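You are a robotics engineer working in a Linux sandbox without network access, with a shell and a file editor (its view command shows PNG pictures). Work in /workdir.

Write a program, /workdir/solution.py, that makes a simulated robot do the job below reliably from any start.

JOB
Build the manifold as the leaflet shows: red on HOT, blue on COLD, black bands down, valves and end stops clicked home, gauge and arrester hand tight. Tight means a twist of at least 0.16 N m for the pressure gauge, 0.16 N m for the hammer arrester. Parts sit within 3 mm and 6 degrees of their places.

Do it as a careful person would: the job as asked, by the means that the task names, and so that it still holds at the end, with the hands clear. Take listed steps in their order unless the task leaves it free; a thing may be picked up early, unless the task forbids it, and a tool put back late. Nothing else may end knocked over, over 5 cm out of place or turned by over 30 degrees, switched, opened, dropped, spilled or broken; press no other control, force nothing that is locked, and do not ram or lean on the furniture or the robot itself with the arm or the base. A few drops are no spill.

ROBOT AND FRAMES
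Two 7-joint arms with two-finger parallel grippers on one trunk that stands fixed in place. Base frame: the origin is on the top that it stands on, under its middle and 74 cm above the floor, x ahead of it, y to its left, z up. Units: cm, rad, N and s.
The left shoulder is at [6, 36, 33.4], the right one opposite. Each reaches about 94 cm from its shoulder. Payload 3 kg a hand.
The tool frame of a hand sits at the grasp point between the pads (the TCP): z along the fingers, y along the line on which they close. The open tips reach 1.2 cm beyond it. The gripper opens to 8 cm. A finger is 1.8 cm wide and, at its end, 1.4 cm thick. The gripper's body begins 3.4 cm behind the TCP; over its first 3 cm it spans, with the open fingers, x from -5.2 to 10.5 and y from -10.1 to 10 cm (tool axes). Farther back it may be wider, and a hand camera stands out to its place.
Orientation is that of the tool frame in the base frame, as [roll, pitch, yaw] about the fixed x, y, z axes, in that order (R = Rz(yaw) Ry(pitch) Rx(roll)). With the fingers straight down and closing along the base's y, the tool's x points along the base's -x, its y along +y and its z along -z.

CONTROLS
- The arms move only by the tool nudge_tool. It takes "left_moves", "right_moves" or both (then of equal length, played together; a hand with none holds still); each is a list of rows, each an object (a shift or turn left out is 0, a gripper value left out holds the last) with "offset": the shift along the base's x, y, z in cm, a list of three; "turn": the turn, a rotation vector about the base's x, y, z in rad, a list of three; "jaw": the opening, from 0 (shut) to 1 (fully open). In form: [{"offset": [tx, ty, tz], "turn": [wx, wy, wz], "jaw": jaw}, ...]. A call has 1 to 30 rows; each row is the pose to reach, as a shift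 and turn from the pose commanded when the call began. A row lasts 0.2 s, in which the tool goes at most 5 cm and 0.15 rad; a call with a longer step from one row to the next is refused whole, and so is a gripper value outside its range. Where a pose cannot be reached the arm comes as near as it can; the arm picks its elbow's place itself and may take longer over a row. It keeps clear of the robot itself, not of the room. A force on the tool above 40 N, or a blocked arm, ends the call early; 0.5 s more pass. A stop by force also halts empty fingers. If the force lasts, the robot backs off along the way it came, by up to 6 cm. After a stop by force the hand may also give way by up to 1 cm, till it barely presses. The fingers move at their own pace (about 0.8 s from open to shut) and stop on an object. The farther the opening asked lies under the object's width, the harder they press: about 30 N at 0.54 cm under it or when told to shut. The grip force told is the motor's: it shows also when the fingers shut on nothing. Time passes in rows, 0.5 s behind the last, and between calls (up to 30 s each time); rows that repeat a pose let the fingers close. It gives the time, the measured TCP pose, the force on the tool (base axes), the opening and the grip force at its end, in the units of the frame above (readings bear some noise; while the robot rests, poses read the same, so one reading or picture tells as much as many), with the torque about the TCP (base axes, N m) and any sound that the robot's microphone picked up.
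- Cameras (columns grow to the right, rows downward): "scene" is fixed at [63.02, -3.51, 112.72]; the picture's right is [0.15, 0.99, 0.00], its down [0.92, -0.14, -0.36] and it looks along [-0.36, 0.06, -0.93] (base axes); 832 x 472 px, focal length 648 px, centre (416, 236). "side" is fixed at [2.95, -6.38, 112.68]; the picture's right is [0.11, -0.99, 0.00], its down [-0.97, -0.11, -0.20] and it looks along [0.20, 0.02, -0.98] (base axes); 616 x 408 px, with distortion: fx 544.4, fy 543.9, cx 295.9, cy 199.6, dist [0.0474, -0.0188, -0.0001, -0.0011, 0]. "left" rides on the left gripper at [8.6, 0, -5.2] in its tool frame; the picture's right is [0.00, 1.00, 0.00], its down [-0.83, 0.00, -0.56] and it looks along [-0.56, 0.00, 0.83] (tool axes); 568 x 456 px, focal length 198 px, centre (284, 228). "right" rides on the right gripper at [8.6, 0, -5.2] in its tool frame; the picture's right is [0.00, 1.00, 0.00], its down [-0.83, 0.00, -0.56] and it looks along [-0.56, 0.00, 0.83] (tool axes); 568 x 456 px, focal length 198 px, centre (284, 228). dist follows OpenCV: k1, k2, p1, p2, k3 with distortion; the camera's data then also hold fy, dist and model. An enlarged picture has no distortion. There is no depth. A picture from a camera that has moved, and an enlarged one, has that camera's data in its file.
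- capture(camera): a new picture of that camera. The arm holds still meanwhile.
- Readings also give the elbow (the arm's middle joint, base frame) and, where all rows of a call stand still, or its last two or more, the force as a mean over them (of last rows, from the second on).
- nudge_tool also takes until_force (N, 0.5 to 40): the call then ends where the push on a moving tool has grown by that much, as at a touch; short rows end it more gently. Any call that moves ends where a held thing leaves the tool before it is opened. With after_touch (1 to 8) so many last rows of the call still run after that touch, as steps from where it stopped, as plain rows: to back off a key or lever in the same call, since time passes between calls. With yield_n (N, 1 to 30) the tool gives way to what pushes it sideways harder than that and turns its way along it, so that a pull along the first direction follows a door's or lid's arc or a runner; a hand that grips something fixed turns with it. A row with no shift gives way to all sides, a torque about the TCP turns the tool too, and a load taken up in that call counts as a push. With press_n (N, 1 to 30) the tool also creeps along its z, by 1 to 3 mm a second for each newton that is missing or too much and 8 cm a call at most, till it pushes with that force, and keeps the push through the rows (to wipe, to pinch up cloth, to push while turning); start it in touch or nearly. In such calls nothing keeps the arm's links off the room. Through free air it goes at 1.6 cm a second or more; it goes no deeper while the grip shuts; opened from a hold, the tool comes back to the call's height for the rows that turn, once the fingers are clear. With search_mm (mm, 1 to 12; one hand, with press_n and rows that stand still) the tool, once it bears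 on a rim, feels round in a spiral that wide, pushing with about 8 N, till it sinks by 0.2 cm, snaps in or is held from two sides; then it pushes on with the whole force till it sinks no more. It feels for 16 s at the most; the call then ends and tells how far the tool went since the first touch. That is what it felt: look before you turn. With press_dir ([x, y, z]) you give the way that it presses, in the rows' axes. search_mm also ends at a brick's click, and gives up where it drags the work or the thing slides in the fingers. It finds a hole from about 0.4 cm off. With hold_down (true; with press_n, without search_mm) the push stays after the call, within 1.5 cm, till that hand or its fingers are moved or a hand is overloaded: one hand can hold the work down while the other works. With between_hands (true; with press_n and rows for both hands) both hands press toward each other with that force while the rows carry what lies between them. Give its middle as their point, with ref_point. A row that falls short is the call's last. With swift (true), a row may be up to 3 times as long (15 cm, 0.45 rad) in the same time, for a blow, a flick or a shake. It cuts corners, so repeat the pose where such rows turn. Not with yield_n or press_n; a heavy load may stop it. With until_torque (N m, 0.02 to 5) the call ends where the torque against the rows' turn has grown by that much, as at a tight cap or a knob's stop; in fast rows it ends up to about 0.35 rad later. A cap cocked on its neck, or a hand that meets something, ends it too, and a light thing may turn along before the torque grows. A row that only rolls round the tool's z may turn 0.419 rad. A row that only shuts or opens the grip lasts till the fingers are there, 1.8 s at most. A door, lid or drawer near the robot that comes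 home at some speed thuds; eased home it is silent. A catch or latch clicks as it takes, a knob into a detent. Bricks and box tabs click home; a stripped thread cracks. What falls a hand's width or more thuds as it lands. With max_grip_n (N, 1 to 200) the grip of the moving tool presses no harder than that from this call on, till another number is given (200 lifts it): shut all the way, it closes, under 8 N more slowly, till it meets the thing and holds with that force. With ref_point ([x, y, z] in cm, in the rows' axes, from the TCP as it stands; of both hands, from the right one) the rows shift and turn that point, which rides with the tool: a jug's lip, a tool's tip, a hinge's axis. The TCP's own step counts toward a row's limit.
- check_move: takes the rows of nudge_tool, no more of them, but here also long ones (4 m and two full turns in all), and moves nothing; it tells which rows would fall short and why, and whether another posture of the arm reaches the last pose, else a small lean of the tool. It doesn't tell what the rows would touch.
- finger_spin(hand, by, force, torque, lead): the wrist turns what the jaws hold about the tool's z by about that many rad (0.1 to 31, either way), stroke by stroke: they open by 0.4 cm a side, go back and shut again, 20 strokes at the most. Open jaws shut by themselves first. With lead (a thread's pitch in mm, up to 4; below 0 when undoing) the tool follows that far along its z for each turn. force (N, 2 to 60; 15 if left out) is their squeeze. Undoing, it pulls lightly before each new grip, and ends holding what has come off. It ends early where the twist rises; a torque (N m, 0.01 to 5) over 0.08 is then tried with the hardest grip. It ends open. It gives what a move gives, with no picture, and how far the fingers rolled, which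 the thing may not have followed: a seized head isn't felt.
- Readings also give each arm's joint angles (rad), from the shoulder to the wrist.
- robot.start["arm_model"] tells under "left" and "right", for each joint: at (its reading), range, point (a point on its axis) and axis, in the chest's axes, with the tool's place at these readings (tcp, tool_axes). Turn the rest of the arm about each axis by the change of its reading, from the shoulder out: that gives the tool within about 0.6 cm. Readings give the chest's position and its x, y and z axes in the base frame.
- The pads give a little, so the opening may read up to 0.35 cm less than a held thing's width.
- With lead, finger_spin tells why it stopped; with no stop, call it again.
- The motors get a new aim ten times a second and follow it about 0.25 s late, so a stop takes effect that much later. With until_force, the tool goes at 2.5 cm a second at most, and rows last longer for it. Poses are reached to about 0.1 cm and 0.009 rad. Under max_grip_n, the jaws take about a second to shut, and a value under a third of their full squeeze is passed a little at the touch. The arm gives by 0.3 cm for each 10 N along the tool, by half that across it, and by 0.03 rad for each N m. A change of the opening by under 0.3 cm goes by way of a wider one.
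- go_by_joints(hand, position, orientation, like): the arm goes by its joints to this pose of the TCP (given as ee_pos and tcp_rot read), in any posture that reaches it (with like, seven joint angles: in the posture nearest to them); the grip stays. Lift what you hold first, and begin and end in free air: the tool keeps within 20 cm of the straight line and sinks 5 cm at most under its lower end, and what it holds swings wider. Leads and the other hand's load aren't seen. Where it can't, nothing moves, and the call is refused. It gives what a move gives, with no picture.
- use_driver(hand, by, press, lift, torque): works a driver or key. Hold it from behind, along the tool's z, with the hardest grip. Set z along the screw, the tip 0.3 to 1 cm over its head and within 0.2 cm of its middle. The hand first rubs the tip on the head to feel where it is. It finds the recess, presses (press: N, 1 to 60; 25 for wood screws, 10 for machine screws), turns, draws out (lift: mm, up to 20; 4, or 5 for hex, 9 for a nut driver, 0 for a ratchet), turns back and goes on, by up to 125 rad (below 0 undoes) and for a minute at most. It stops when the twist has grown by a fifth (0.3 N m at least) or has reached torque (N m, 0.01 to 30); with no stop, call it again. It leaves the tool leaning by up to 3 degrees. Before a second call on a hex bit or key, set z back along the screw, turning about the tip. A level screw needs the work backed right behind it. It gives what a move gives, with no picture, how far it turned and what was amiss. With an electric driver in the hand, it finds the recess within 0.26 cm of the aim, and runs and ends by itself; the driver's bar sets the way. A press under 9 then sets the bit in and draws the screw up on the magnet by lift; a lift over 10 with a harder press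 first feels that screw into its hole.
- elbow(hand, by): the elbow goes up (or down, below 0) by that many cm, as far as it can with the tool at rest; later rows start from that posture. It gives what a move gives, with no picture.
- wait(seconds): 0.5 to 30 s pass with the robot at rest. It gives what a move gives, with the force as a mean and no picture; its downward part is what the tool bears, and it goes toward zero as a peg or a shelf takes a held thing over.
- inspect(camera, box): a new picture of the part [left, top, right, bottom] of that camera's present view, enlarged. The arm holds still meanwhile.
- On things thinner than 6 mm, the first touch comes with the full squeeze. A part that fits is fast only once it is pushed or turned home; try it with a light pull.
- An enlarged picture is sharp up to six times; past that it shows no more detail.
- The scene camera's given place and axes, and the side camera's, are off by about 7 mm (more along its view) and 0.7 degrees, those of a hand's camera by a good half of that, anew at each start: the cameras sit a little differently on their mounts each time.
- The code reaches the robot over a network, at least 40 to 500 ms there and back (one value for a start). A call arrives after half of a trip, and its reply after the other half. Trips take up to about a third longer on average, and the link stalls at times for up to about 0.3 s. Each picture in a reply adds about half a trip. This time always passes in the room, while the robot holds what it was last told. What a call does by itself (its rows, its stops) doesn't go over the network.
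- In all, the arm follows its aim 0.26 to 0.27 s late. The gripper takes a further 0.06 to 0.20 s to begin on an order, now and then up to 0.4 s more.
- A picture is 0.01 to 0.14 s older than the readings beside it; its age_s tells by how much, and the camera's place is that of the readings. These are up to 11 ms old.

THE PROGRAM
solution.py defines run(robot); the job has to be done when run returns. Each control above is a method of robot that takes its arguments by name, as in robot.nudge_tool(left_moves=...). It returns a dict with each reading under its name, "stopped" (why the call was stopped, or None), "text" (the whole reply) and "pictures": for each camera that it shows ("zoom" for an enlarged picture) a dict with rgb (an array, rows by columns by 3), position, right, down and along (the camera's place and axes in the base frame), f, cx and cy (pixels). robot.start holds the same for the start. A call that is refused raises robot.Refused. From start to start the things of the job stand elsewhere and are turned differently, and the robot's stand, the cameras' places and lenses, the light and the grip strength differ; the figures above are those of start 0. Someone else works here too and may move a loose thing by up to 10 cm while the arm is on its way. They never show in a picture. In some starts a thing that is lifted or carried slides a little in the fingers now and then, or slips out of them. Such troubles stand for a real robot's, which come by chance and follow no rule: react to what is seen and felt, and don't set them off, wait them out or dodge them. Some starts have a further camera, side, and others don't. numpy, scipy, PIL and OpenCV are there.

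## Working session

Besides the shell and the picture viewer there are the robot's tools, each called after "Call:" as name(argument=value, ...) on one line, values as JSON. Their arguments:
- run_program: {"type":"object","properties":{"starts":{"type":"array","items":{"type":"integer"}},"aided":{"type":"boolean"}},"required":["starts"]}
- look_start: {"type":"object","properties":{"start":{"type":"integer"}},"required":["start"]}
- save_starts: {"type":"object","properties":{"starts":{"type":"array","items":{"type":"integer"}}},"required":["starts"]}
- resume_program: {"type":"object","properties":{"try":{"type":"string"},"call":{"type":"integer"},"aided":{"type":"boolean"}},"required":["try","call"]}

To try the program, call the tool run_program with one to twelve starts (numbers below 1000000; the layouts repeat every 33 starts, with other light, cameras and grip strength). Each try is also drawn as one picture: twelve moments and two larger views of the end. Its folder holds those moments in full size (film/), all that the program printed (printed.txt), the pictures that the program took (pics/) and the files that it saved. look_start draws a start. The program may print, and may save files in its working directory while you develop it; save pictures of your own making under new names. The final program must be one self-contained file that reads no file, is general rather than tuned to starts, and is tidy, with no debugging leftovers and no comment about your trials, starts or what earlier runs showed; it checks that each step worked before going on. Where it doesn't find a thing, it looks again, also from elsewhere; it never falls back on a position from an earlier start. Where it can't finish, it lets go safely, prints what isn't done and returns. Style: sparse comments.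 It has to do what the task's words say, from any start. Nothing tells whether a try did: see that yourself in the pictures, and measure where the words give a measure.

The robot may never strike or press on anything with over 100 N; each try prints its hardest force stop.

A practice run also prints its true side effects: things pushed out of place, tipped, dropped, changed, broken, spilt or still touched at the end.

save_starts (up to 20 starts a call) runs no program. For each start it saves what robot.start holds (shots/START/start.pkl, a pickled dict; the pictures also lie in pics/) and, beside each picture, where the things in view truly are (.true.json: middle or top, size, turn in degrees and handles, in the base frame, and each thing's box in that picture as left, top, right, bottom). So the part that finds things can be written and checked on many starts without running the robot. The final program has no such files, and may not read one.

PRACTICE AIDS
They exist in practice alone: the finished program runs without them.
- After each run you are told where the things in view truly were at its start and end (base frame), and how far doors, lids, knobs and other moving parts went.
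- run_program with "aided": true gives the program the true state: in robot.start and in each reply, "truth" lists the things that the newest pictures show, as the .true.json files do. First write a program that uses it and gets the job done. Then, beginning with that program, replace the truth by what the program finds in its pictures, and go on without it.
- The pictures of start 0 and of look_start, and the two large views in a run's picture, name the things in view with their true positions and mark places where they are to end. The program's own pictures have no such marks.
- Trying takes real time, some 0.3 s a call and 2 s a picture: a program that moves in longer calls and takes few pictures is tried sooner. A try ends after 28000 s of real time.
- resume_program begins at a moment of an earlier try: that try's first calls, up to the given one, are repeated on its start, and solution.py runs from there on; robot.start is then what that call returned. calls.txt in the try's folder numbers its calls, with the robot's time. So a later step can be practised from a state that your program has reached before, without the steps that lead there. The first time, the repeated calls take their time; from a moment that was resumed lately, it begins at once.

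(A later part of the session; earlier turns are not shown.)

```bash
cd /workdir; cat src/e_*.py src/f_*.py
```

```text
# ---------------------------------------------------------------- the arms


FOOT = [3.3, 4.3, 6, 9, 13, 25], [8.7, 9.7, 10.3, 9.7, 8.3, 8.0]
TRUNK = [box([-5, -5, 0], [5, 5, 120]), box([-7, -7, 0], [7, 7, 10])]
WRIST = np.array([[r * np.cos(a), y, r * np.sin(a)] for y, r in zip(range(-12, 13, 3), [4, 5] + [5.6] * 5 + [5, 4]) for a in np.arange(12) * np.pi / 6])


class Setback(Exception):
    """Something went wrong that a new look at that place and a new try may mend."""

    def __init__(self, what, place=None):
        super().__init__(what)
        self.place = place


class Stuck(Exception):
    """The job cannot be finished."""


class Arm:
    def __init__(self, robot, name):
        self.robot, self.name, self.camera = robot, name, Camera()
        self.shoulder = np.add(robot.start["chest position"], robot.start["arm_model"][name]["point"][1])
        self.side = np.sign(self.shoulder[1])
        self.rest = self.shoulder + [39, 14 * self.side, 11]
        self.held, self.heard, self.zero = None, "", np.zeros(3)
        self.read(robot.start)

    def read(self, reply):
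        self.p = np.array(reply[f"{self.name}_ee_pos"], float)
        self.R = Rot.from_euler("xyz", reply[f"{self.name}_tcp_rot"]).as_matrix()
        self.force = np.array(reply.get(f"{self.name}_mean force", reply[f"{self.name}_contact_force"]), float)
        self.moment = np.array(reply[f"{self.name}_moment"], float)
        self.width, self.stopped = reply[f"{self.name}_width"], str(reply.get("stopped") or "")
        self.joints = np.array(reply[f"{self.name}_joint angles"])
        self.heard += str(reply.get("heard", ""))

    def rows(self, poses):
        return [{"offset": (p - self.p).tolist(), "turn": rotvec(R @ self.R.T).tolist()} for p, R in poses]

    def move(self, p=None, R=None, pace=4.0, rest=0, opening=None, **options):
        """One straight leg, reckoned from the measured pose; tells whether it ran to its end."""
        p, R = self.p if p is None else p, self.R if R is None else R
        shift, roll = p - self.p, rotvec(R @ self.R.T)
        count = int(max(np.linalg.norm(shift) / pace, np.linalg.norm(roll) / 0.14)) + 1
        if count + rest > 30:
            return (self.move(self.p + shift / 2, turn(roll / 2) @ self.R, pace, 0, opening, **options)
                    and self.move(p, R, pace, rest, opening, **options))
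        shares = np.minimum(np.arange(1, count + rest + 1) / count, 1)
        rows = self.rows((self.p + share * shift, turn(share * roll) @ self.R) for share in shares)
        if opening is not None:
            rows = [dict(row, jaw=float(np.clip(opening / 8, 0, 1))) for row in rows]
        self.read(self.robot.nudge_tool(**{f"{self.name}_moves": rows}, **options))
        if self.held and (self.width < GRIPS[self.held.shape].width - 0.6 or "left the tool" in self.stopped):
            lost, self.held = self.held.carried(self.p, self.R), None
            raise Setback(f"the {lost.shape.name} slipped out of the fingers", lost.middle)
        return not self.stopped

    def home_in(self, p, R, tolerance=0.04):
        for _ in range(6):
            self.move(p, R, pace=1.0, rest=2)
            there = np.linalg.norm(self.p - p) < tolerance and np.linalg.norm(rotvec(R @ self.R.T)) < tolerance / 5
            if there or np.linalg.norm(self.force) > 6:
                break

    def jaws(self, opening):
        self.move(opening=opening, rest=2)

    def can_follow(self, poses):
        return f"{self.name} hand would fall short" not in self.robot.check_move(**{f"{self.name}_moves": self.rows(poses)})

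    def look(self, point=None, half=None):
        """A picture from the hand; with a point, enlarged to that far around it."""
        eye, axes = self.camera.place(self.p, self.R)
        if point is None:
            picture = self.robot.capture(camera=self.name)["pictures"][self.name]
        else:
            whole = self.robot.start["pictures"][self.name]
            size, local = np.array(whole["rgb"].shape[1::-1]), (point - eye) @ axes
            span = size / size[1] * np.clip(1.15 * half * whole["f"] / local[2], size[1] / 12, size[1] / 2 - 1)
            centre = np.clip(size / 2 + whole["f"] * local[:2] / local[2], span, size - span)
            corners = np.r_[centre - span, centre + span].astype(int).tolist()
            picture = self.robot.inspect(camera=self.name, box=corners)["pictures"]["zoom"]
        return View(self.camera, self.p, self.R, self.width, picture)

    def wrist(self, p, R):
        """Where the wrist joint lies, and the way from it to the hand's axis."""
        along = R[..., 2]
        out = unit((p - 20.7 * along - self.shoulder) * [1, 1, 0])
        out = unit(out - (out * along).sum(-1, keepdims=True) * along)
        return p - 20.7 * along - 8.8 * out, out

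    def posture(self, p, R):
        """The wrist's distance from the shoulder, the hand's roll from the middle of its range, and the arm's bearing."""
        centre, out = self.wrist(p, R)
        roll = np.arctan2(-(out * R[..., 1]).sum(-1), -(out * R[..., 0]).sum(-1))
        return np.linalg.norm(centre - self.shoulder, axis=-1), wrap(roll - np.pi / 4), bearing(centre - self.shoulder)

    def wrist_room(self, bench, p, R):
        centre, out = self.wrist(p, R)
        return bench.room(WRIST, centre, frame(R[:, :, 2], out), wide=True)

    def margin(self, points, p, R):
        """For each tool pose, how far points that ride with the tool stay from the zone kept free round the arm's foot."""
        margins, near = np.full(len(p), 9.0), np.linalg.norm((p - self.shoulder)[:, :2], axis=1) < 28
        x, y, z = np.moveaxis(ride(points, p[near] - self.shoulder * [1, 1, 0], R[near]), -1, 0)
        margins[near] = (np.hypot(x, y) - np.interp(z, *FOOT)).min(1)
        return margins

    def strain(self, p, R):
        """Zero in an easy posture, infinite out of reach."""
        distance, roll, towards = self.posture(p, R)
        centre, out = self.wrist(p, R)
        dip = (np.arccos(np.minimum((distance ** 2 + 475) / (78.6 * distance), 1)) + 0.21
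               - np.arcsin((centre[..., 2] - self.shoulder[2]) / distance))
        bend = np.cos(dip) * (heading(towards) * out).sum(-1) - np.sin(dip) * out[..., 2]
        limits = [(np.abs(roll), 2.1, 2.7), (-distance, -25, -20.5), (distance, 62, 71), (-self.side * p[..., 1], 0, 24), (-bend, 0.1, 0.5)]
        return 0.1 * np.abs(roll) + sum(np.where(value < most, 2 * ramp(value, easy, most), np.inf) for value, easy, most in limits)

    def outside(self, p, radius):
        """The point, pushed away from the arm's own foot if it is nearer than that."""
        out = (p - self.shoulder) * [1, 1, 0]
        return p + unit(out) * max(radius - np.linalg.norm(out), 0)

    def route(self, p, R, bench):
        """Legs up, across as low as is safe, and down; the wrist rolls the way that it can."""
        ends = (self.p, self.R), (p, R)
        (_, roll0, bearing0), (_, roll1, bearing1) = (self.posture(*end) for end in ends)
        yaw, expected = bearing(self.R[:, 1]) - np.pi / 2, roll1 - roll0 + wrap(bearing1 - bearing0)
        half_turn = (expected + wrap(bearing(R[:, 1]) - bearing(self.R[:, 1]) - expected)) / 2
        points = hand_points(self.width if self.held else 8.0)
        if self.held:
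            points = np.concatenate([points, *self.held.hulls()])
        for height in np.arange(8.0, 44.0, 2.0):
            up, over = ((self.outside(np.r_[q[:2], max(q[2], height)], 17), Q) for q, Q in ends)
            nearest = min(np.linalg.norm((q - self.shoulder)[:2]) for q, _ in (up, over))
            middle = self.outside((up[0] + over[0]) / 2, min(nearest + 8, 30))
            legs = [up, (middle, tool(yaw + half_turn, np.arcsin((self.R[2, 0] + R[2, 0]) / 2))), over]
            passed = [(a + t * (b - a), turn(t * rotvec(B @ A.T)) @ A) for (a, A), (b, B) in zip(legs, legs[1:]) for t in np.linspace(0, 1, 20)]
            passed = [np.array(poses) for poses in zip(*passed)]
            if min(bench.room(points, *passed, wide=True).min(), self.wrist_room(bench, *passed).min()) > 1.5 and self.margin(points, *passed).min() > 0.3:
                break
        if abs(half_turn) < 0.7 and np.linalg.norm(middle - (up[0] + over[0]) / 2) < 1:
            del legs[1]
        return legs + [(p, R)]

    def follow(self, legs, opening=None):
        for p, R in legs:
            last = p is legs[-1][0]
            if last or np.linalg.norm(p - self.p) > 0.6 or np.linalg.norm(rotvec(R @ self.R.T)) > 0.03:
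                if not self.move(p, R, rest=2 * last, opening=opening if last else None):
                    raise Setback(f"the {self.name} arm was stopped on its way: {self.stopped}", self.p)
        if np.linalg.norm(p - self.p) > 1.0 or np.linalg.norm(rotvec(R @ self.R.T)) > 0.08:
            raise Setback(f"the {self.name} arm fell short")


@cache
def hand_skin():
    """Points over the gripper with its fingers shut, and the side on which each moves as they open."""
    rows = []
    for k, corners in enumerate(hand_boxes(0.0)):
        low, high = corners.min(0), corners.max(0)
        step = 0.7 if k < 4 else 1.5 if k < 7 else 2.5
        grid = np.array(every(*(np.linspace(a, b, int((b - a) / step) + 2) for a, b in zip(low, high)))).T
        grid = grid[(np.isclose(grid, low) | np.isclose(grid, high)).any(1)]
        rows.append(np.c_[grid, np.full(len(grid), np.sign(high[1] + low[1]) * (k < 4))])
    return np.concatenate(rows)


def hand_points(*widths):
    skin = hand_skin()
    return np.concatenate([skin[skin[:, 3] == 0, :3]] + [(skin[:, :3] + np.outer(skin[:, 3], [0, w / 2, 0]))[skin[:, 3] != 0] for w in widths])


def ride(points, p, R):
    return np.float32(points) @ np.float32(R).transpose(0, 2, 1) + np.float32(p)[:, None]


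class Bench:
    """How high things stand over each place of the table."""
    LOW, CELL, SIZE = np.array([-20, -76]), 0.25, (480, 608)

    def __init__(self, hulls):
        self.bare = np.zeros(self.SIZE, np.float32)
        for hull in sorted(hulls, key=lambda hull: hull[:, 2].max()):
            corners = np.rint(((hull[:, :2] - self.LOW) / self.CELL - 0.5) * 8)[:, ::-1]
            cv2.fillConvexPoly(self.bare, cv2.convexHull(corners.astype(np.int32)), float(hull[:, 2].max()), shift=3)
        self.tight, self.wide = self.grown(0.3), self.grown(1.3)

    def grown(self, margin):
        return cv2.dilate(self.bare, np.uint8(ring(0, margin + 0.06, self.CELL) > 0))

    def height(self, image, points):
        cells = ((points[..., :2] - np.float32(self.LOW)) / self.CELL).astype(int)
        return image[cells[..., 0].clip(0, image.shape[0] - 1), cells[..., 1].clip(0, image.shape[1] - 1)]

    def room(self, points, p, R, wide=False):
        """For each tool pose, the least gap under points that ride with the tool."""
        world = ride(points, p, R)
        return (world[..., 2] - self.height(self.wide if wide else self.tight, world)).min(1)


# ---------------------------------------------------------------- choosing grasps


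@dataclass(frozen=True)
class Grip:
    """How a shape is held: the tool's height on it, the stretch fit for the pads, its width there,
    the tilt that it rights itself from, and the height of a shoulder that the pads must stay over."""
    height: float
    stretch: tuple
    width: float
    tilt: float = 0.0
    shoulder: float = -9.0


GRIPS = {GAUGE: Grip(4.5, (3.1, 5.3), 4.95), ARRESTER: Grip(8.3, (2.6, 9.2), 2.75), VALVE: Grip(5.4, (4.2, 5.75), 2.36, 0.08, 4.15),
         RISER: Grip(6.7, (0.1, 7.7), 1.25), STOP: Grip(1.75, (0.3, 2.3), 2.25, 0.33)}
YAWS, LEANS = np.arange(72) * np.pi / 36, np.arange(-7, 8) * 0.15
DIRECT, STAND_UP, SHIFT = range(3)
STANDOFF, SPARE, FIRM = 8.0, 1.3, 0.65


@dataclass(eq=False)
class Grasp:
    cost: float
    arm: Arm
    part: Part
    p: np.ndarray
    R: np.ndarray
    opening: float


def sweep_costs(arm, bench, p, R, widths):
    """Infinite where the hand cannot go in along its fingers to these poses, and dearer where it is a close thing."""
    cost, points = arm.strain(p, R), hand_points(*widths)
    for back in (0, 0.7, 1.5, 3, 5, STANDOFF, 12):
        free = np.isfinite(cost)
        there = (p - back * R[:, :, 2])[free], R[free]
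        cost[free] += np.where(np.minimum(bench.room(points, *there), arm.wrist_room(bench, *there)) > 0.12, 0, np.inf)
    free = np.isfinite(cost)
    margin = arm.margin(points, p[free], R[free])
    cost[free] += 1.5 * ramp(-bench.room(points, p[free], R[free], wide=True), -0.6, 1.0)
    cost[free] += np.where(margin > -0.4, 8 * ramp(-margin, -0.3, 0.4), np.inf)
    return cost


def viewpoints(arm, target, bench, eyes, count):
    """Tool poses that look down on the target, each from as new a side as can be; eyes gathers the camera's places."""
    x, y, z, yaw, lean = every(np.arange(-16, 17, 4), np.arange(-16, 17, 4), [24, 28], YAWS[::4], [0, 0.45])
    p, R = target * [1, 1, 0] + np.stack([x, y, z], -1), tool(yaw, lean)
    eye = p + R @ LENS_PLACE
    sight = np.einsum("ni,nij->nj", unit(target - eye), R @ LENS_AXES)
    cost = 4 * arm.strain(p, R) + 9 * ramp(-p[:, 0], -20, -10) + 8 * np.hypot(sight[:, 0], sight[:, 1] + 0.3) + 0.1 * np.linalg.norm(target - eye, axis=1)
    points, order = hand_points(8.0)[::3], np.argsort(cost)[:500]
    p, R, eye, cost = p[order], R[order], eye[order], cost[order]
    cost[(np.minimum(bench.room(points, p, R, wide=True), arm.margin(points, p, R)) < 2) | (arm.wrist_room(bench, p, R) < 2)] = np.inf
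    for _ in range(count):
        crowding = sum(np.exp(-((eye - other) ** 2).sum(1) / 200) for other in eyes)
        k = np.argmin(cost + 5 * crowding + 0.15 * np.linalg.norm(rotvec(R @ arm.R.T), axis=1))
        if np.isfinite(cost[k]):
            eyes.append(eye[k])
            yield p[k], R[k]


def upright_lean(axis):
    """The tool's lean at which a part with this axis (in the tool's frame) stands upright."""
    return np.arctan2(axis[..., 0], -axis[..., 2])


def seat_costs(arm, goal, bench):
    """What it costs to put a part in its place, by the tool's lean and its yaw from the goal's x axis."""
    lean, yaw = every(LEANS, YAWS)
    grip, R = GRIPS[goal.shape], tool(yaw + bearing(goal.R[:, 0]), lean)
    cost = sweep_costs(arm, bench, np.tile(goal.at(grip.height), (len(R), 1)), R, [grip.width + SPARE])
    cost += np.where(lean > 0, 2, 5) * np.abs(lean) + 4 * (goal.shape in THREADED) * (lean != 0)
    return ndi.maximum_filter1d(cost.reshape(len(LEANS), -1), 3, mode="wrap")


def pad_contact(grip, foot, axis):
    """How long a stretch of the part lies between the pads, from its foot and axis in the tool's frame."""
    ends = (np.array([[-0.8, -0.7], [0.8, 1.1]]) - foot[..., None, ::2]) / (axis[..., None, ::2] + 1e-9)
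    return np.minimum(ends.max(-2).min(-1), grip.stretch[1]) - np.maximum(ends.min(-2).max(-1), grip.stretch[0])


def hand_choices(arm, part, plain):
    """Yaws and leans of the tool, shifts of the part from the middle of the pads, and heights on it that are worth a try."""
    axis, out = part.R[:, 2], (part.p - arm.shoulder) * [1, 1, 0]
    height = GRIPS[part.shape].height
    if abs(axis[2]) < 0.9:
        leans = np.arange(-12, 22) / 20
        if plain:
            return every(bearing(axis) + [0, np.pi], leans, [0, -0.3, -0.6], 0, [0, 0.35], height)
        heights = [height, height - 1.5, height - 3] if part.shape in (RISER, ARRESTER) else height
        return every(bearing(axis) + np.add.outer([0, np.pi], [0, -0.2, 0.2]), leans, np.arange(-3, 3) / 4, [0, -0.6, 0.6, -1.2, 1.2, -2.2, 2.2],
                     [0, 0.35, 0.7, 1.0], heights)
    if axis[2] < 0:
        height = 3.9 if part.shape is GAUGE else 0.8
    if plain:
        return every(YAWS, LEANS[4:], 0, 0, [0, 0.35], height)
    if np.linalg.norm(out) < 14:
        return every(bearing(out) + np.arange(-7, 8) / 8, np.arange(17, 27) / 25, np.arange(-4, 3) / 4, np.arange(-4, 5) * 0.55, np.arange(6) / 4, height)
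    return every(YAWS, LEANS[4:], [0, -0.5, 0.5], [0, -1.2, 1.2, -2.2, 2.2], [0, 0.35, 0.7], height)


def grasps(arm, part, bench, seating, plain=True, worst=SHIFT):
    """The arm's grasps of a part, roughly the cheapest first."""
    grip, axis = GRIPS[part.shape], part.R[:, 2]
    if not np.isfinite(arm.strain(part.p + UP * 10, tool(YAWS[::6]))).any() and arm.side * part.p[1] < 0:
        return
    yaw, lean, x, y, z, height = hand_choices(arm, part, plain)
    R, centre = tool(yaw, lean), np.stack([x, y, z], -1)
    held_axis = axis @ R
    if axis[2] > -0.9:
        height = np.maximum(height, grip.shoulder + 1.2 * np.abs(held_axis[:, 2]) + 0.9 * np.abs(held_axis[:, 0]))
    height = height[:, None]
    p = part.p + axis * height - np.einsum("nij,nj->ni", R, centre)
    opening = grip.width + SPARE + 2 * np.abs(y)
    contact = pad_contact(grip, centre - held_axis * height, held_axis)
    low, high, r = part.shape.stack[:, :3].T
    rear = (z[:, None] + held_axis[:, 2:] * (np.r_[low, high] - height) - np.sqrt(1.0001 - held_axis[:, 2:] ** 2) * np.r_[r, r]).min(1)

    upright = upright_lean(held_axis)
    row = np.rint((upright + 0.045 * np.sign(upright) - LEANS[0]) / 0.15).astype(int)
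    handle = bearing(np.einsum("nij,nj->ni", tool(0 * yaw, upright), part.R[:, 0] @ R))
    padded = np.pad(seating, ((1, 1), (0, 0)), constant_values=np.inf)
    row, column = (row + 1).clip(0, len(padded) - 1), np.rint(-handle / YAWS[1]).astype(int) % len(YAWS)
    seat_cost = padded[row, column] if part.shape is VALVE else padded.min(1)[row]

    standing = upright - np.clip(upright, -grip.tilt, grip.tilt)
    corners = np.array([[0.9, 1.2], [-0.9, 1.2], [10.8, -3.4], [-5.3, -3.4]])
    depth = (np.cos(standing)[:, None] * corners[:, 1] - np.sin(standing)[:, None] * corners[:, 0]).max(1)
    stands = (np.abs(standing) < 1.0) & ((p - part.p) @ axis > depth + 0.2)
    kind = np.where(np.isfinite(seat_cost) & (contact > FIRM + 0.1), DIRECT, np.where(stands, STAND_UP, SHIFT))
    cost = np.where(kind == DIRECT, seat_cost, 8 * kind + 2 * np.abs(standing)) + np.abs(lean)
    cost += 3 * np.abs(y) + np.abs(x) + 1.5 * z + 4 * ramp(-contact, -1.4, -0.3) + 15 * np.abs(held_axis[:, 1])

    order = np.flatnonzero((kind <= worst) & (contact > 0.35) & (rear > -3.2) & (opening <= 8.1) & np.isfinite(arm.strain(p, R)))
    corners = np.concatenate(hand_boxes(grip.width))
    order = order[(bench.room(corners, p[order], R[order]) > 0.12) & (arm.margin(corners, p[order], R[order]) > -0.4)]
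    order = order[np.argsort(cost[order] + arm.strain(p[order], R[order]) + 8 * ramp(-arm.margin(corners, p[order], R[order]), -0.3, 0.4))]
    for start in range(0, len(order), 300):
        batch = order[start:start + 300]
        for wide in np.unique(opening[batch]):
            some = batch[opening[batch] == wide]
            cost[some] += sweep_costs(arm, bench, p[some], R[some], np.arange(wide, grip.width - 0.1, -SPARE))
        for k in batch[np.argsort(cost[batch])]:
            if np.isfinite(cost[k]):
                yield Grasp(cost[k], arm, part, p[k], R[k], opening[k])


def resting_places(arm, bench, board):
    """Tool poses that set the held part down in the open, upright if it can be, and how the part then rests."""
    held, grip = arm.held, GRIPS[arm.held.shape]
    openness = sum(ndi.distance_transform_edt(np.isclose(bench.bare, level), bench.CELL) for level in (0, MAT_TOP))
    to_things = ndi.distance_transform_edt(bench.bare < 2, bench.CELL)
    spots = board.at(plane(TABLE[0] + 4, TABLE[-1] - 3, 2.0, 0.0).reshape(-1, 3))
    spots = spots[np.linalg.norm((spots - arm.shoulder)[:, :2], axis=1) > 17]
    spots[:, 2] = bench.height(bench.bare, spots)
    standing = upright_lean(held.R[:, 2])
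    for goal in (0.0, np.copysign(np.pi / 2, standing)):
        free = spots[bench.height(openness, spots) > np.hypot(held.shape.radius, held.shape.length / 2 * bool(goal)) + 0.8]
        slack = max(grip.tilt, 0.3 * bool(goal))
        leans = np.unique([standing - goal - np.clip(standing - goal, -s, s) for s in np.linspace(0, slack, 4)])
        leans = leans[np.abs(leans) < 1.1]
        if not len(leans):
            continue
        k, yaw, lean = every(np.arange(len(free)), YAWS[::3], leans)
        R = tool(yaw, lean) @ swing(held.R[:, 2], unit(held.R[:, 2] * [1, 0, 1]))
        p = free[k] - R @ (held.middle if goal else held.p)
        p[:, 2] = free[k, 2] - (R[:len(leans), 2] @ np.concatenate(held.hulls()).T).min(1)[np.arange(len(k)) % len(leans)]
        cost = (3 * np.abs(standing - goal - lean) + 0.02 * np.linalg.norm(p - arm.p, axis=1) - free[k, 2]
                - 0.3 * np.minimum(bench.height(to_things, free[k]), 10) - 0.3 * np.minimum(bench.height(openness, free[k]), 5))
        order = np.flatnonzero(np.isfinite(arm.strain(p, R)) & (bench.room(np.concatenate(hand_boxes(grip.width)), p, R) > 0.12))
        order = order[np.argsort(cost[order] + arm.strain(p[order], R[order]))]
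        order = order[np.sort(np.unique(8 * k[order] + yaw[order] // (np.pi / 4), return_index=True)[1])]
        for batch in np.array_split(order, len(order) // 200 + 1):
            cost[batch] += sweep_costs(arm, bench, p[batch], R[batch], [grip.width, grip.width + SPARE])
            for n in batch[np.argsort(cost[batch])][:12]:
                if np.isfinite(cost[n]):
                    part = held.carried(p[n], R[n])
                    axis = unit(part.R[:, 2] * [1, 1, 0]) if goal else UP
                    foot = free[k[n]] + (UP * held.shape.radius - axis * held.shape.length / 2) * bool(goal)
                    yield p[n], R[n], replace(part, p=foot, R=swing(part.R[:, 2], axis) @ part.R)
```

```bash
cd /workdir; cat src/g_*.py; cat dev/hook.py
```

```text
# ---------------------------------------------------------------- the job

# The height of each part's foot when it is home, and how deep it has then gone in.
HOME = {GAUGE: (7.1, 1.1), ARRESTER: (7.1, 1.1), VALVE: (7.68, 2.2), RISER: (11.85, 1.83), STOP: (17.85, 1.8)}
PUSH = {VALVE: 32, RISER: 8, STOP: 22}
TWIST, HOVER = 0.27, 2.0
ZONES = [(-22, -18), (-8, -30), (10, -26), (17, -3), (13, 32), (-6, 33)]


@dataclass(eq=False)
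class Seat:
    """A place in the manifold, and the part that sits there."""
    name: str
    goal: Part
    below: "Seat" = None
    part: Part = None
    fast: bool = False

    def takes(self, part):
        return part.shape is self.goal.shape and part.colour == self.goal.colour

    def aim(self):
        """The goal, moved in line with the part below as that really stands."""
        if not self.below:
            return self.goal
        base = self.below.part
        return replace(self.goal, p=base.at(self.goal.p[2] - self.below.goal.p[2]), R=frame(base.R[:, 2], self.goal.R[:, 0]))

    def error(self):
        """How far the part is off its place; 1 is the most that is allowed."""
        return max(np.linalg.norm(self.part.middle - self.goal.middle) / 0.3, np.linalg.norm(rotvec(self.part.R @ self.goal.R.T)) / np.radians(6))


def leaflet_steps(board):
    """The seats in the leaflet's order. The valves' handles point away from the HOT side."""
    def seat(shape, x, y, colour=None, below=None):
        goal = Part(shape, board.at([x, y, HOME[shape][0]]), turn(UP * (board.yaw + np.pi)), colour)
        number = "" if shape in THREADED else f" {round(2 - y / 7)}"
        return Seat(f"{shape.name}{number} on {'HOT' if x == HOT else 'COLD'}", goal, below)

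    outlets = [(x, y, colour) for x, colour in ((HOT, RED), (COLD, BLUE)) for y in STUBS[2::-1, 1]]
    valves = [seat(VALVE, *outlet) for outlet in outlets]
    risers = [seat(RISER, *outlet, valve) for outlet, valve in zip(outlets, valves)]
    stops = [seat(STOP, x, y, None, riser) for (x, y, _), riser in zip(outlets, risers)]
    return [[seat(GAUGE, COLD, PORT_Y), seat(ARRESTER, HOT, PORT_Y)], valves[:3], valves[3:], risers[:3], risers[3:], stops]


class Job:
    def __init__(self, robot):
        self.robot, self.arms = robot, [Arm(robot, "left"), Arm(robot, "right")]
        self.arm, self.board, self.ground = self.arms[0], None, None
        self.fixed, self.barred = [box([-20, -76, 0], [100, 76, 25])], None
        self.steps, self.loose, self.eyes, self.tried, self.doubt = [], [], [], [], None

    @property
    def seats(self):
        return [seat for step in self.steps for seat in step]

    def things(self, without=()):
        return [part for part in self.loose + [seat.part for seat in self.seats if seat.part] if part not in without]

    def bench(self, without=(), extra=()):
        return Bench(TRUNK + self.fixed + all_hulls(self.things(without) + list(extra)))

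    def seat_bench(self, seat):
        return self.bench([other.part for other in self.seats if np.linalg.norm((other.goal.p - seat.goal.p)[:2]) < 1])

    def occluders(self, part):
        near = [other for other in self.things([part]) + self.board.fittings() if np.linalg.norm((other.middle - part.middle)[:2]) < 20]
        return all_hulls([other for other in near if other.shape is not STUB or other.p[2] + STUB.length > part.middle[2] + 1], 0.1)

    # -------- getting about

    def park(self, arm):
        if np.linalg.norm(arm.p - arm.rest) > 3:
            arm.follow(arm.route(arm.rest, tool(0.0), self.bench()))

    def use(self, arm):
        self.arm = arm
        self.park(self.arms[arm is self.arms[0]])

    def go(self, p, R, opening=None):
        self.arm.follow(self.arm.route(p, R, self.bench()), opening)

    def can_reach(self, p, R, back):
        """Whether the arm can go to this pose by way of a point that far behind it."""
        return self.arm.can_follow(self.arm.route(p + back, R, self.bench()) + [(p, R)])

    def let_go(self, opening=None):
        arm = self.arm
        arm.held = None
        arm.jaws(opening or arm.width + SPARE)
        arm.move(arm.p - STANDOFF * arm.R[:, 2], pace=2.0)

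    # -------- looking

    def look_at(self, target, half, count):
        """Views from several sides, by the hand in use unless the place is on the other one's side."""
        if -self.arm.side * target[1] > 12:
            self.use(self.arms[self.arm is self.arms[0]])
        views = []
        for p, R in viewpoints(self.arm, target, self.bench(), self.eyes, count + 2):
            if self.can_reach(p, R, 0):
                self.go(p, R, 8.0)
                views.append(self.arm.look(target, half))
            if len(views) == count:
                break
        self.eyes = self.eyes[-16:]
        return views

    def find_jig(self):
        """Finds the board, calibrates both cameras on it, and returns the views taken."""
        for arm in self.arms:
            self.park(arm)
        for arm, x in product(self.arms, (36, 48)):
            self.use(arm)
            self.go(np.array([x, 0.0, 32]), tool(-0.3 * arm.side), 8.0)
            views = [arm.look()]
            arm.camera.wood = np.median(chroma(views[0].rgb[60:260, 140:420]).reshape(-1, 2), 0)
            board = find_board(views[0])
            if board:
                self.fixed = [box([-20, -76, 0], [100, 76, 12]), board.at(box([22, -60, 0], [60, 60, 25]))]
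                views += self.stub_views(arm, board) + self.stub_views(self.arms[arm is self.arms[0]], board)
                if calibrate(views[1:], board):
                    views[0].settle()
                    self.board, self.steps = board, leaflet_steps(board)
                    return views
        raise Stuck("the board was not found")

    def stub_views(self, arm, board):
        self.use(arm)
        views = []
        for roll, aside, z, lean in ((0.8, 6, 22, 0), (2.1, -6, 21, 0), (-0.3, 0, 16, 0), (-0.8, 0, 20, 0.5), (-2.1, 6, 22, 0)):
            yaw = bearing(board.p - arm.shoulder) + np.pi / 4 + roll
            self.go(board.p + (1.5 + 8 * lean) * heading(yaw) + aside * heading(yaw + np.pi / 2) + UP * z, tool(yaw, lean), 8.0)
            views.append(arm.look())
        return views

    def survey(self, views=()):
        """Looks over the whole table for the leaflet and the loose parts."""
        board, views = self.board, list(views)
        for zone in sorted((board.at([*zone, 3]) for zone in ZONES), key=lambda zone: -self.arm.side * zone[1]):
            views += self.look_at(zone, 19, 2)
        if not self.ground:
            furniture = find_leaflet(views, board) + [board.at(hull) for hull in TRAY]
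            woodwork = [board.at(hull) for hull in (MAT, *WOODWORK)]
            self.fixed = furniture + woodwork + all_hulls(board.fittings())
            self.ground, self.barred = Bench(woodwork), Bench(furniture + TRUNK)
        self.search(views, board.p, 60)

    def search(self, views, centre, radius):
        """Finds anew the loose parts within that far of the centre."""
        self.loose = [part for part in self.loose if np.linalg.norm((part.middle - centre)[:2]) > radius]
        search = Search(views, self.board.hulls() + all_hulls(self.things(), 0.2), self.ground)
        table = self.board.at(TABLE + np.sign(TABLE) * [8, 3, 0])
        seeds = search.seeds(np.maximum(centre - radius - 3, table.min(0)), np.minimum(centre + radius + 3, table.max(0)))
        seeds = [seed for seed in seeds if np.linalg.norm((seed - centre)[:2]) < radius + 3 and self.barred.height(self.barred.bare, seed) < 3.5
                 and all(np.linalg.norm((seed - arm.shoulder)[:2]) > 8.5 for arm in self.arms)]
        for part in search.parts(seeds, {seat.goal.shape for seat in self.seats if not seat.part}):
            if all(np.linalg.norm(part.middle - other.middle) > 1.5 for other in self.things()):
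                self.loose.append(grounded(part))

    def missing(self):
        empty = [seat for seat in self.seats if not seat.part]
        return [seat for seat in empty if sum(seat.takes(part) for part in self.loose) < sum(seat.takes(other.goal) for other in empty)]

    def look_again(self, seat):
        """Backs away from the place where something went wrong and finds out how things stand there."""
        place, self.doubt = self.doubt, None
        self.let_go(min(self.arm.width + 2.5, 8))
        if np.linalg.norm((place - seat.goal.p)[:2]) < 4:
            self.inspect([seat])
        if not seat.part:
            place = np.r_[place[:2], 2]
            self.search(self.look_at(place, 15, 3), place, 14)
            if self.missing():
                self.survey()

    def confirm(self, part, views):
        """The part's pose from close by."""
        give = (0.5, 0.5, 0.03, 0.015, 0.015, 0.015) if part.standing else (0.5, 0.5, 0.2, 0.1, 0.1, 0.2)
        fit = refine(part, views, self.occluders(part), self.ground, give, reach=0.5)
        if fit.match < 0.45 or np.linalg.norm(fit.middle - part.middle) > 0.6:
            raise Setback(f"the {part.shape.name} is not where it was", part.middle)
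        return fit

    def check_hold(self):
        """Measures how the part sits in the fingers, since it may have slid."""
        arm = self.arm
        part = arm.held.carried(arm.p, arm.R)
        view, others = arm.look(part.middle - UP * 0.3, part.shape.length / 2 + 1.5), self.occluders(part)
        slide = arm.R @ (-arm.R[2] * [1, 0, 1])
        fits = [refine(part.shifted(slide * down), [view], others, self.ground, (0.15, 0.03, 0.4, 0.005, 0.05, 0.005), arm.R, 0.5) for down in (0, 0.6, 1.2)]
        fit = max(fits, key=lambda fit: fit.match - 0.05 * np.linalg.norm(fit.p - part.p))
        if fit.match > 0.4:
            arm.held = fit.within(arm.p, arm.R)
        return fit.match > 0.4

    def inspect(self, seats):
        """Measures what sits in these seats."""
        middle = np.mean([seat.goal.middle for seat in seats], 0)
        views = self.look_at(middle, 3 + max(np.linalg.norm(seat.goal.p - middle) for seat in seats), 3)
        for seat in seats:
            seat.part, aim = None, seat.aim()
            fits = [refine(aim.shifted(UP * rise), views, self.occluders(aim), self.ground, (0.2, 0.2, 0.5, 0.05, 0.05, 0.01)) for rise in (0, 0.7, 1.4)]
            fit = max(fits, key=lambda fit: fit.match)
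            if fit.match > 0.4:
                seat.part = dress(fit, views)
            seat.fast = seat.fast and seat.part is not None and seat.error() < 0.7

    # -------- handling

    def seatings(self, seat):
        bench = self.seat_bench(seat)
        return {arm: seat_costs(arm, seat.goal, bench) for arm in self.arms}

    def options(self, parts, seatings, benches):
        """Grasps of these parts by either arm, the cheapest first; awkward ones only once the plain ones are used up."""
        def ranked(part, arm, plain):
            failed = [grasp for grasp in self.tried if np.linalg.norm(grasp.part.middle - part.middle) < 1.0]
            for grasp in grasps(arm, part, benches[part], seatings[arm], plain):
                if not any(other.arm is arm and np.linalg.norm(other.p - grasp.p) < 0.5 and np.linalg.norm(other.R - grasp.R) < 0.2 for other in failed):
                    yield replace(grasp, cost=grasp.cost + min(len(failed), 3) + 0.3 * (arm is not self.arm))

        def both(plain):
            return [ranked(part, arm, plain) for part in parts for arm in self.arms]

        for grasp in merge(*both(True), key=lambda grasp: grasp.cost):
            if grasp.cost > 7:
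                break
            yield grasp
        yield from merge(*both(True), *both(False), key=lambda grasp: grasp.cost)

    def choose(self, parts, seat):
        for grasp in islice(self.options(parts, self.seatings(seat), {part: self.bench([part]) for part in parts}), 40):
            self.use(grasp.arm)
            if abs(self.arm.width - grasp.opening) > 0.4:
                self.arm.jaws(grasp.opening)
            if self.can_reach(grasp.p, grasp.R, -STANDOFF * grasp.R[:, 2]):
                return grasp
            self.tried.append(grasp)
        return None

    def take_hold(self, grasp):
        """Looks, goes in along the fingers, looks once more and grips."""
        arm, part, grip = grasp.arm, grasp.part, GRIPS[grasp.part.shape]
        hold, half = part.within(grasp.p, grasp.R), part.shape.length / 2 + 1.5
        self.tried.append(grasp)
        self.go(grasp.p - STANDOFF * grasp.R[:, 2], grasp.R, grasp.opening)
        views = [arm.look(part.middle, half)]
        p, R = self.confirm(part, views).tool_for(hold)
        arm.move(p - 0.8 * STANDOFF * R[:, 2], R, rest=1)
        if arm.move(p, R, pace=0.5, rest=2, until_force=4):
            arm.home_in(p, R, 0.1)
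        if np.linalg.norm(arm.p - p) > 0.7:
            raise Setback(f"the hand did not get to the {part.shape.name}", part.middle)
        views.append(arm.look(part.middle, half))
        hold = self.confirm(part, views).within(arm.p, arm.R)
        arm.jaws(0)
        if not -0.5 < arm.width - grip.width < 0.7:
            raise Setback(f"the fingers missed the {part.shape.name}", part.middle)
        arm.held = replace(hold, p=hold.p * [1, 0, 1], R=swing(hold.R[:, 2], unit(hold.R[:, 2] * [1, 0, 1])) @ hold.R)
        self.tried.remove(grasp)

    def pick(self, grasp):
        self.take_hold(grasp)
        self.loose.remove(grasp.part)
        self.arm.move(self.arm.outside(self.arm.p + UP * 3, 15), pace=1.0, rest=1)

    def unload(self, zero):
        for _ in range(8):
            load = self.arm.force - zero
            if np.linalg.norm(load) < 1.2:
                break
            self.arm.move(self.arm.p + np.clip(load * [0.015, 0.015, 0.025], -0.4, 0.4), rest=2)

    def set_down(self, seat):
        """Puts the held part where it can be taken better."""
        arm, seatings = self.arm, self.seatings(seat)
        later = self.bench(extra=[other.goal for other in self.seats[:self.seats.index(seat)]])
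        places = []
        for p, R, part in islice(resting_places(arm, self.bench(), self.board), 80):
            cost = min((grasp.cost for hand in self.arms for grasp in islice(grasps(hand, part, later, seatings[hand]), 1)), default=40)
            places.append((cost + 0.05 * len(places), p, R, part))
            if len(places) >= 6 and min(place[0] for place in places) < 5:
                break
        for _, p, R, part in sorted(places, key=lambda place: place[0])[:10]:
            if self.can_reach(p, R, UP * HOVER):
                aim = arm.held.carried(p, R)
                self.go(p + UP * HOVER, R)
                self.check_hold()
                p, R = aim.tool_for(arm.held)
                arm.home_in(p + UP * 0.8, R, 0.1)
                zero = arm.force
                arm.move(p - UP * 0.6, R, pace=0.15, rest=2, until_force=2.5)
                self.unload(zero)
                self.loose.append(part)
                return self.let_go()
        raise Stuck(f"there is no place to put the {arm.held.shape.name} down")

    def start_in(self, seat):
        """Carries the held part to its seat and starts it there; tells whether this hold allowed that."""
        arm, shape, aim = self.arm, seat.goal.shape, seat.aim()
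        grip, axis, depth = GRIPS[shape], aim.R[:, 2], HOME[shape][1]
        spins = aim.R @ turn(np.outer([0.0] if shape is VALVE else YAWS, UP))
        R = spins @ arm.held.R.T
        cost = ndi.maximum_filter1d(sweep_costs(arm, self.seat_bench(seat), aim.p - R @ arm.held.p, R, [grip.width + SPARE]), 3, mode="wrap")
        cost[abs(upright_lean(arm.held.R[:, 2])) > 1.1 or pad_contact(grip, arm.held.p, arm.held.R[:, 2]) < FIRM] = np.inf
        aims = (replace(aim, R=spins[k]) for k in np.argsort(cost)[:24:3] if np.isfinite(cost[k]))
        aim = next((aim for aim in aims if self.can_reach(*aim.tool_for(arm.held), axis * (depth + HOVER))), None)
        if aim is None:
            return False
        self.go(*aim.shifted(axis * (depth + HOVER)).tool_for(arm.held))
        if not self.check_hold():
            return False
        p, R = aim.tool_for(arm.held)
        arm.home_in(p + axis * (depth + 0.4), R)
        arm.zero, arm.heard = arm.force, ""
        arm.move(p + axis * (depth - 0.7), R, pace=0.15, rest=2, until_force=3)
        if (arm.p - p) @ axis > depth - 0.25:
            arm.move(rest=10, press_n=9, search_mm=3.5, press_dir=(-axis).tolist())
        if (arm.p - p) @ axis > depth - 0.25:
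            arm.move(p + axis * (depth + HOVER), R, pace=1.0)
            return False
        return True

    def press_home(self, seat):
        """Pushes in short steps, giving way to the side so that nothing jams or ends up crooked."""
        arm, shape = self.arm, seat.goal.shape

        def left():
            return arm.held.carried(arm.p, arm.R).p[2] - seat.goal.p[2]

        for _ in range(30):
            load = arm.force - arm.zero
            if "snap" in arm.heard or load[2] > PUSH[shape] or left() < -1.2:
                break
            arm.move(arm.p + np.clip(0.015 * load, -0.1, 0.1) * [1, 1, 0] - UP * 0.2, rest=2)
        seat.fast = "snap" in arm.heard or left() < 0.2
        self.unload(arm.zero)
        seat.part = seat.aim()
        self.let_go()

    def screw_home(self, seat):
        arm, hold = self.arm, self.arm.held
        seat.part, opening = hold.carried(arm.p, arm.R), arm.width + SPARE
        if np.abs(hold.R[0, 2]) < 0.04 and abs(hold.at(GRIPS[hold.shape].height)[0]) < 0.15:
            arm.held = None
            for _ in range(9):
                arm.read(self.robot.finger_spin(hand=arm.name, by=2 * np.pi, lead=1.4, torque=TWIST))
                if arm.stopped and self.is_tight():
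                    seat.part, seat.fast = seat.goal, True
                    break
        else:
            self.unload(arm.zero)
        self.let_go(opening)

    def is_tight(self):
        """Whether the part holds against a steady twist."""
        arm = self.arm
        arm.jaws(0)
        twists = []
        while len(twists) < 20 and np.mean(([0, 0] + twists)[-2:]) < TWIST - 0.02:
            step = 0.004 if twists and twists[-1] > 0.12 else 0.008
            arm.move(R=turn(-UP * step * (not twists or twists[-1] < TWIST)) @ arm.R, rest=2)
            twists.append(abs(arm.moment[2]))
        arm.jaws(arm.width + SPARE)
        return len(twists) < 20

    def grip_in_seat(self, seat):
        """Takes hold of a part that is in its seat but not yet right, and sets it straight."""
        arm, part, aim = self.arm, seat.part, seat.aim()
        grip, bench = GRIPS[part.shape], self.seat_bench(seat)
        if part.shape is not VALVE:
            part.R = frame(part.R[:, 2], aim.R[:, 0])
        R = tool(*every(YAWS, 0.0 if part.shape in THREADED else LEANS[5:12]))
        now = R if part.shape in THREADED else part.R @ aim.R.T @ R
        p = np.tile(part.at(grip.height + 0.2 * (part.shape is VALVE)), (len(R), 1))
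        cost = sum(sweep_costs(arm, bench, p, axes, [grip.width + SPARE]) for axes in (R, now)) + 3 * np.abs(R[:, 2, 0])
        for k in np.argsort(cost)[:60:3]:
            if np.isfinite(cost[k]) and self.can_reach(p[k], now[k], -STANDOFF * now[k, :, 2]):
                break
        else:
            self.use(self.arms[arm is self.arms[0]])
            raise Setback(f"the {arm.name} hand cannot get at the {seat.name}")
        self.take_hold(Grasp(cost[k], arm, part, p[k], now[k], grip.width + SPARE))
        arm.zero, arm.heard = np.zeros(3), ""
        arm.move(*aim.shifted(aim.R[:, 2] * (part.p - aim.p)[2]).tool_for(arm.held), pace=0.1, rest=2)

    # -------- the leaflet

    def put_right(self, seat):
        if self.arm.held:
            self.set_down(seat)
        if self.doubt is not None:
            self.look_again(seat)

    def fit(self, seat):
        surveys = 0
        for _ in range(12):
            try:
                self.put_right(seat)
                if seat.part:
                    self.grip_in_seat(seat)
                else:
                    grasp = self.choose([part for part in self.loose if seat.takes(part)], seat)
                    if not grasp:
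                        surveys += 1
                        if surveys > 2:
                            raise Stuck(f"no {seat.goal.shape.name} is in sight and in reach")
                        self.tried.clear()
                        self.survey()
                        continue
                    self.pick(grasp)
                    if not self.start_in(seat):
                        continue
                (self.screw_home if seat.goal.shape in THREADED else self.press_home)(seat)
                if seat.fast:
                    return
                self.inspect([seat])
            except Setback as setback:
                print(f"{seat.name}: {setback}")
                self.doubt = setback.place
        raise Stuck(f"the {seat.name} would not go home")

    def bring_out(self):
        """Moves into the open, while there is still room, any end stop that the finished columns would shut in."""
        seat = self.steps[-1][0]
        columns = [other.goal for step in self.steps[:-1] for other in step]
        seatings, done = self.seatings(seat), []
        for _ in range(16):
            try:
                self.put_right(seat)
                stops = [part for part in self.loose if seat.takes(part)]
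                part = next((part for part in stops if part not in done), None)
                if not part:
                    return
                done.append(part)
                later = self.bench([other for other in self.loose if other is part or other not in stops], columns)
                cost = min((grasp.cost for grasp in islice(self.options([part], seatings, {part: later}), 1)), default=99)
                grasp = self.choose([part], seat) if cost > 8 else None
                if grasp and grasp.cost < cost - 1:
                    self.pick(grasp)
            except Setback as setback:
                print(f"end stop: {setback}")
                self.doubt = setback.place

    def build(self):
        self.survey(self.find_jig())
        if self.missing():
            self.survey()
        self.bring_out()
        for step in self.steps:
            for _ in range(3):
                for seat in step:
                    if not seat.fast:
                        self.fit(seat)
                self.inspect(step)
                if all(seat.fast for seat in step):
                    break
            else:
                for seat in step:
                    seat.fast = seat.part is not None and seat.error() < 1
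                if not all(seat.fast for seat in step):
                    raise Stuck("a part does not stay in its place")

    def finish(self):
        """Puts down whatever is still held and takes the hands away."""
        if self.arm.held:
            try:
                self.set_down(self.steps[-1][0])
            except (Setback, Stuck) as trouble:
                print(trouble)
        for arm in self.arms:
            self.park(arm)


def grounded(part):
    """The part, put on the table, the mat or the woodwork if it stands that close to one."""
    lowest = min(part.p[2], part.at(part.shape.length)[2])
    gap = min((level - lowest for level in (0, MAT_TOP, 2.8)), key=abs)
    return part.shifted(UP * gap) if part.standing and abs(gap) < 0.45 else part


def run(robot):
    job = Job(robot)
    for stage in (job.build, job.finish):
        try:
            stage()
        except (Setback, Stuck, robot.Refused) as trouble:
            print(f"Stopped: {trouble}")
    undone = [seat.name for seat in job.seats if not seat.fast] if job.steps else ["the whole manifold"]
    print(f"Not done: {', '.join(undone)}" if undone else "The manifold is built.")


# ---- dev hooks
import time as _t, pickle as _pk, traceback as _tb
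np.set_printoptions(precision=2, suppress=True, linewidth=200)
_S = dict(clock=0, t0=_t.time(), views=[], job=None, n=0)
def _f(v): return ','.join('%.2f' % x for x in np.ravel(v))
def _yl(R): return 'y%.2f l%.2f' % (wrap(bearing(R[:, 1]) - np.pi / 2), np.arcsin(R[2, 0]))
def log(*a): print('[%d %.0f %.0f]' % (_S['n'], _S['clock'], _t.time() - _S['t0']), *a)
def _wrap(cls, name, before=None, after=None):
    f = getattr(cls, name)
    def g(self, *a, **k):
        if before: before(self, *a, **k)
        r = f(self, *a, **k)
        if after: after(self, r, *a, **k)
        return r
    setattr(cls, name, g)
def _read(self, r, reply):
    _S['clock'] = reply['clock']
    if self.stopped and 'as was asked' not in self.stopped: log('  stopped:', self.stopped[:150])
    if reply.get('heard'): log('  heard', reply['heard'])
    for k in reply:
        if 'short' in k or 'reach' in k: log('  ', k[:20], str(reply[k])[:160], _f(self.joints), _f(self.p), _yl(self.R), 'roll %.2f' % self.posture(self.p, self.R)[1])
_wrap(Arm, 'read', after=_read)
_wrap(Arm, 'follow', after=lambda s, r, legs, opening=None: (abs(s.joints[2]) > .8 or abs(s.joints[4]) > 1.5 or abs(wrap(s.posture(s.p, s.R)[1] + np.pi / 4 + s.joints[6]) ) > 9) and log('  joints', s.name, _f(s.joints), _f(s.p), _yl(s.R), 'roll %.2f' % s.posture(s.p, s.R)[1]))
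_wrap(Arm, 'can_follow', after=lambda s, r, poses: r or log('  cannot follow', s.name, _f(poses[-1][0]), _yl(poses[-1][1]), 'roll %.2f' % s.posture(*poses[-1])[1], _S['why'], _f(s.joints)))
def _look(self, v, point=None, half=None):
    _S['views'].append(dict(hand=self.name, p=v.p, R=v.R, width=self.width, jpg=cv2.imencode('.jpg', v.rgb, [1, 97])[1], f=v.f, cx=v.centre[0], cy=v.centre[1], n=_S['n'], point=point, half=half, notes=[]))
    v.k = len(_S['views']) - 1
_wrap(Arm, 'look', after=_look)
def _pp(p): return (p.shape.name, p.p, p.R, p.colour, p.match)
def _d(p): return '%s%s(%s%s m%.2f)' % ({None: '', RED: 'r', BLUE: 'b'}[p.colour], p.shape.name[:3], _f(p.p), '' if p.R[2, 2] > .9995 else ' ax ' + _f(p.R[:, 2]), p.match)
def _search(self, r, views, centre, radius):
    log('search', _f(centre), radius, 'views', views[0].k if views else None, len(views), [sum(p.shape is s for p in self.loose) for s in SHAPES],
        *[_d(p) for p in self.loose if np.linalg.norm((p.middle - centre)[:2]) < radius and (radius < 30 or p.match < .55 or not p.upright)], 'missing', [s.name for s in self.missing()])
_wrap(Job, 'search', after=_search)
_wrap(Job, 'find_jig', after=lambda s, r: log('board', _f(s.board.p), '%.4f' % s.board.yaw, *[_f(a.camera.error * [1, 1, 1, 100, 100, 100]) for a in s.arms]))
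_wrap(Job, 'take_hold', before=lambda s, g: log('GRASP', g.arm.name, _d(g.part), _yl(g.R), 'cost %.1f open %.1f' % (g.cost, g.opening)),
      after=lambda s, r, g: log('  held', _d(s.arm.held), 'w', s.arm.width))
def _confirm(self, r, part, views):
    _S['views'][views[-1].k]['notes'].append(('confirm', _pp(r)))
    if _S.get('v', 1) > 1 or r.match < .6 or np.linalg.norm(r.middle - part.middle) > .2: log('  confirm v%d' % views[-1].k, _f(r.middle - part.middle), 'm%.2f' % r.match)
_wrap(Job, 'confirm', after=_confirm)
def _ch(self, r):
    a = self.arm; _S['views'][-1]['notes'].append(('hold', _pp(a.held.carried(a.p, a.R)), _pp(_S['h'].carried(a.p, a.R))))
    log('  hold v%d' % (len(_S['views']) - 1), r, 'd', _f(a.held.p - _S['h'].p), _f(np.degrees(rotvec(a.held.R @ _S['h'].R.T))), 'm%.2f' % a.held.match, _yl(a.R))
_wrap(Job, 'check_hold', before=lambda s: _S.update(h=s.arm.held), after=_ch)
def _foot(s, seat): return _f(s.arm.held.carried(s.arm.p, s.arm.R).p - seat.goal.p)
_wrap(Job, 'start_in', after=lambda s, r, seat: log('  start_in', seat.name, r, _foot(s, seat), 'F', _f(s.arm.force - s.arm.zero)))
_wrap(Job, 'unload', before=lambda s, z: log('  unload from', _f(s.arm.force - z), 'foot', _f(s.arm.held.carried(s.arm.p, s.arm.R).p)))
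_wrap(Job, 'set_down', before=lambda s, seat: log('set_down'), after=lambda s, r, seat: log('  put', _d(s.loose[-1]), _yl(s.arm.R)))
_wrap(Job, 'press_home', after=lambda s, r, seat: seat.fast or log('  NOT FAST'))
_wrap(Job, 'is_tight', after=lambda s, r: log('  tight', r, _f(s.arm.p), _f(_S['M'][-12:])))
_S['M'] = []
_wrap(Arm, 'move', before=lambda s, *a, **k: 'search_mm' in k and log('  SEARCH', _f(s.p), _f(s.force)), after=lambda s, r, *a, **k: _S['M'].append(s.moment[2]))
def _insp(self, r, seats):
    for s in seats:
        if s.part: _S['views'][-1]['notes'].append(('seat', _pp(s.part)))
        log('inspect v%d' % (len(_S['views']) - 1), s.name, s.fast, s.part and ('d ' + _f(s.part.middle - s.goal.middle) + ' r ' + _f(np.degrees(rotvec(s.part.R @ s.goal.R.T))) + ' m%.2f' % s.part.match))
_wrap(Job, 'inspect', after=_insp)
_wrap(Job, '__init__', after=lambda s, r, robot: _S.update(job=s))
class _Count:
    def __init__(s, r): s.r = r; s.start = r.start; s.Refused = r.Refused
    def __getattr__(s, k):
        def g(**kw):
            _S['n'] += 1
            o = getattr(s.r, k)(**kw)
            if k == 'check_move': _S['why'] = [str(v)[:110] for k, v in o.items() if 'short' in k]
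            return o
        return g
_run = run
def run(robot):
    try: _run(_Count(robot))
    except Exception: print(_tb.format_exc())
    j = _S['job']
    _pk.dump(dict(views=_S['views'], cams={a.name: (a.camera.error, a.camera.wood) for a in j.arms}, board=j.board and (j.board.p, j.board.yaw), fixed=j.fixed, loose=[_pp(p) for p in j.loose]), open('views.pkl', 'wb'))
    log('end')
```

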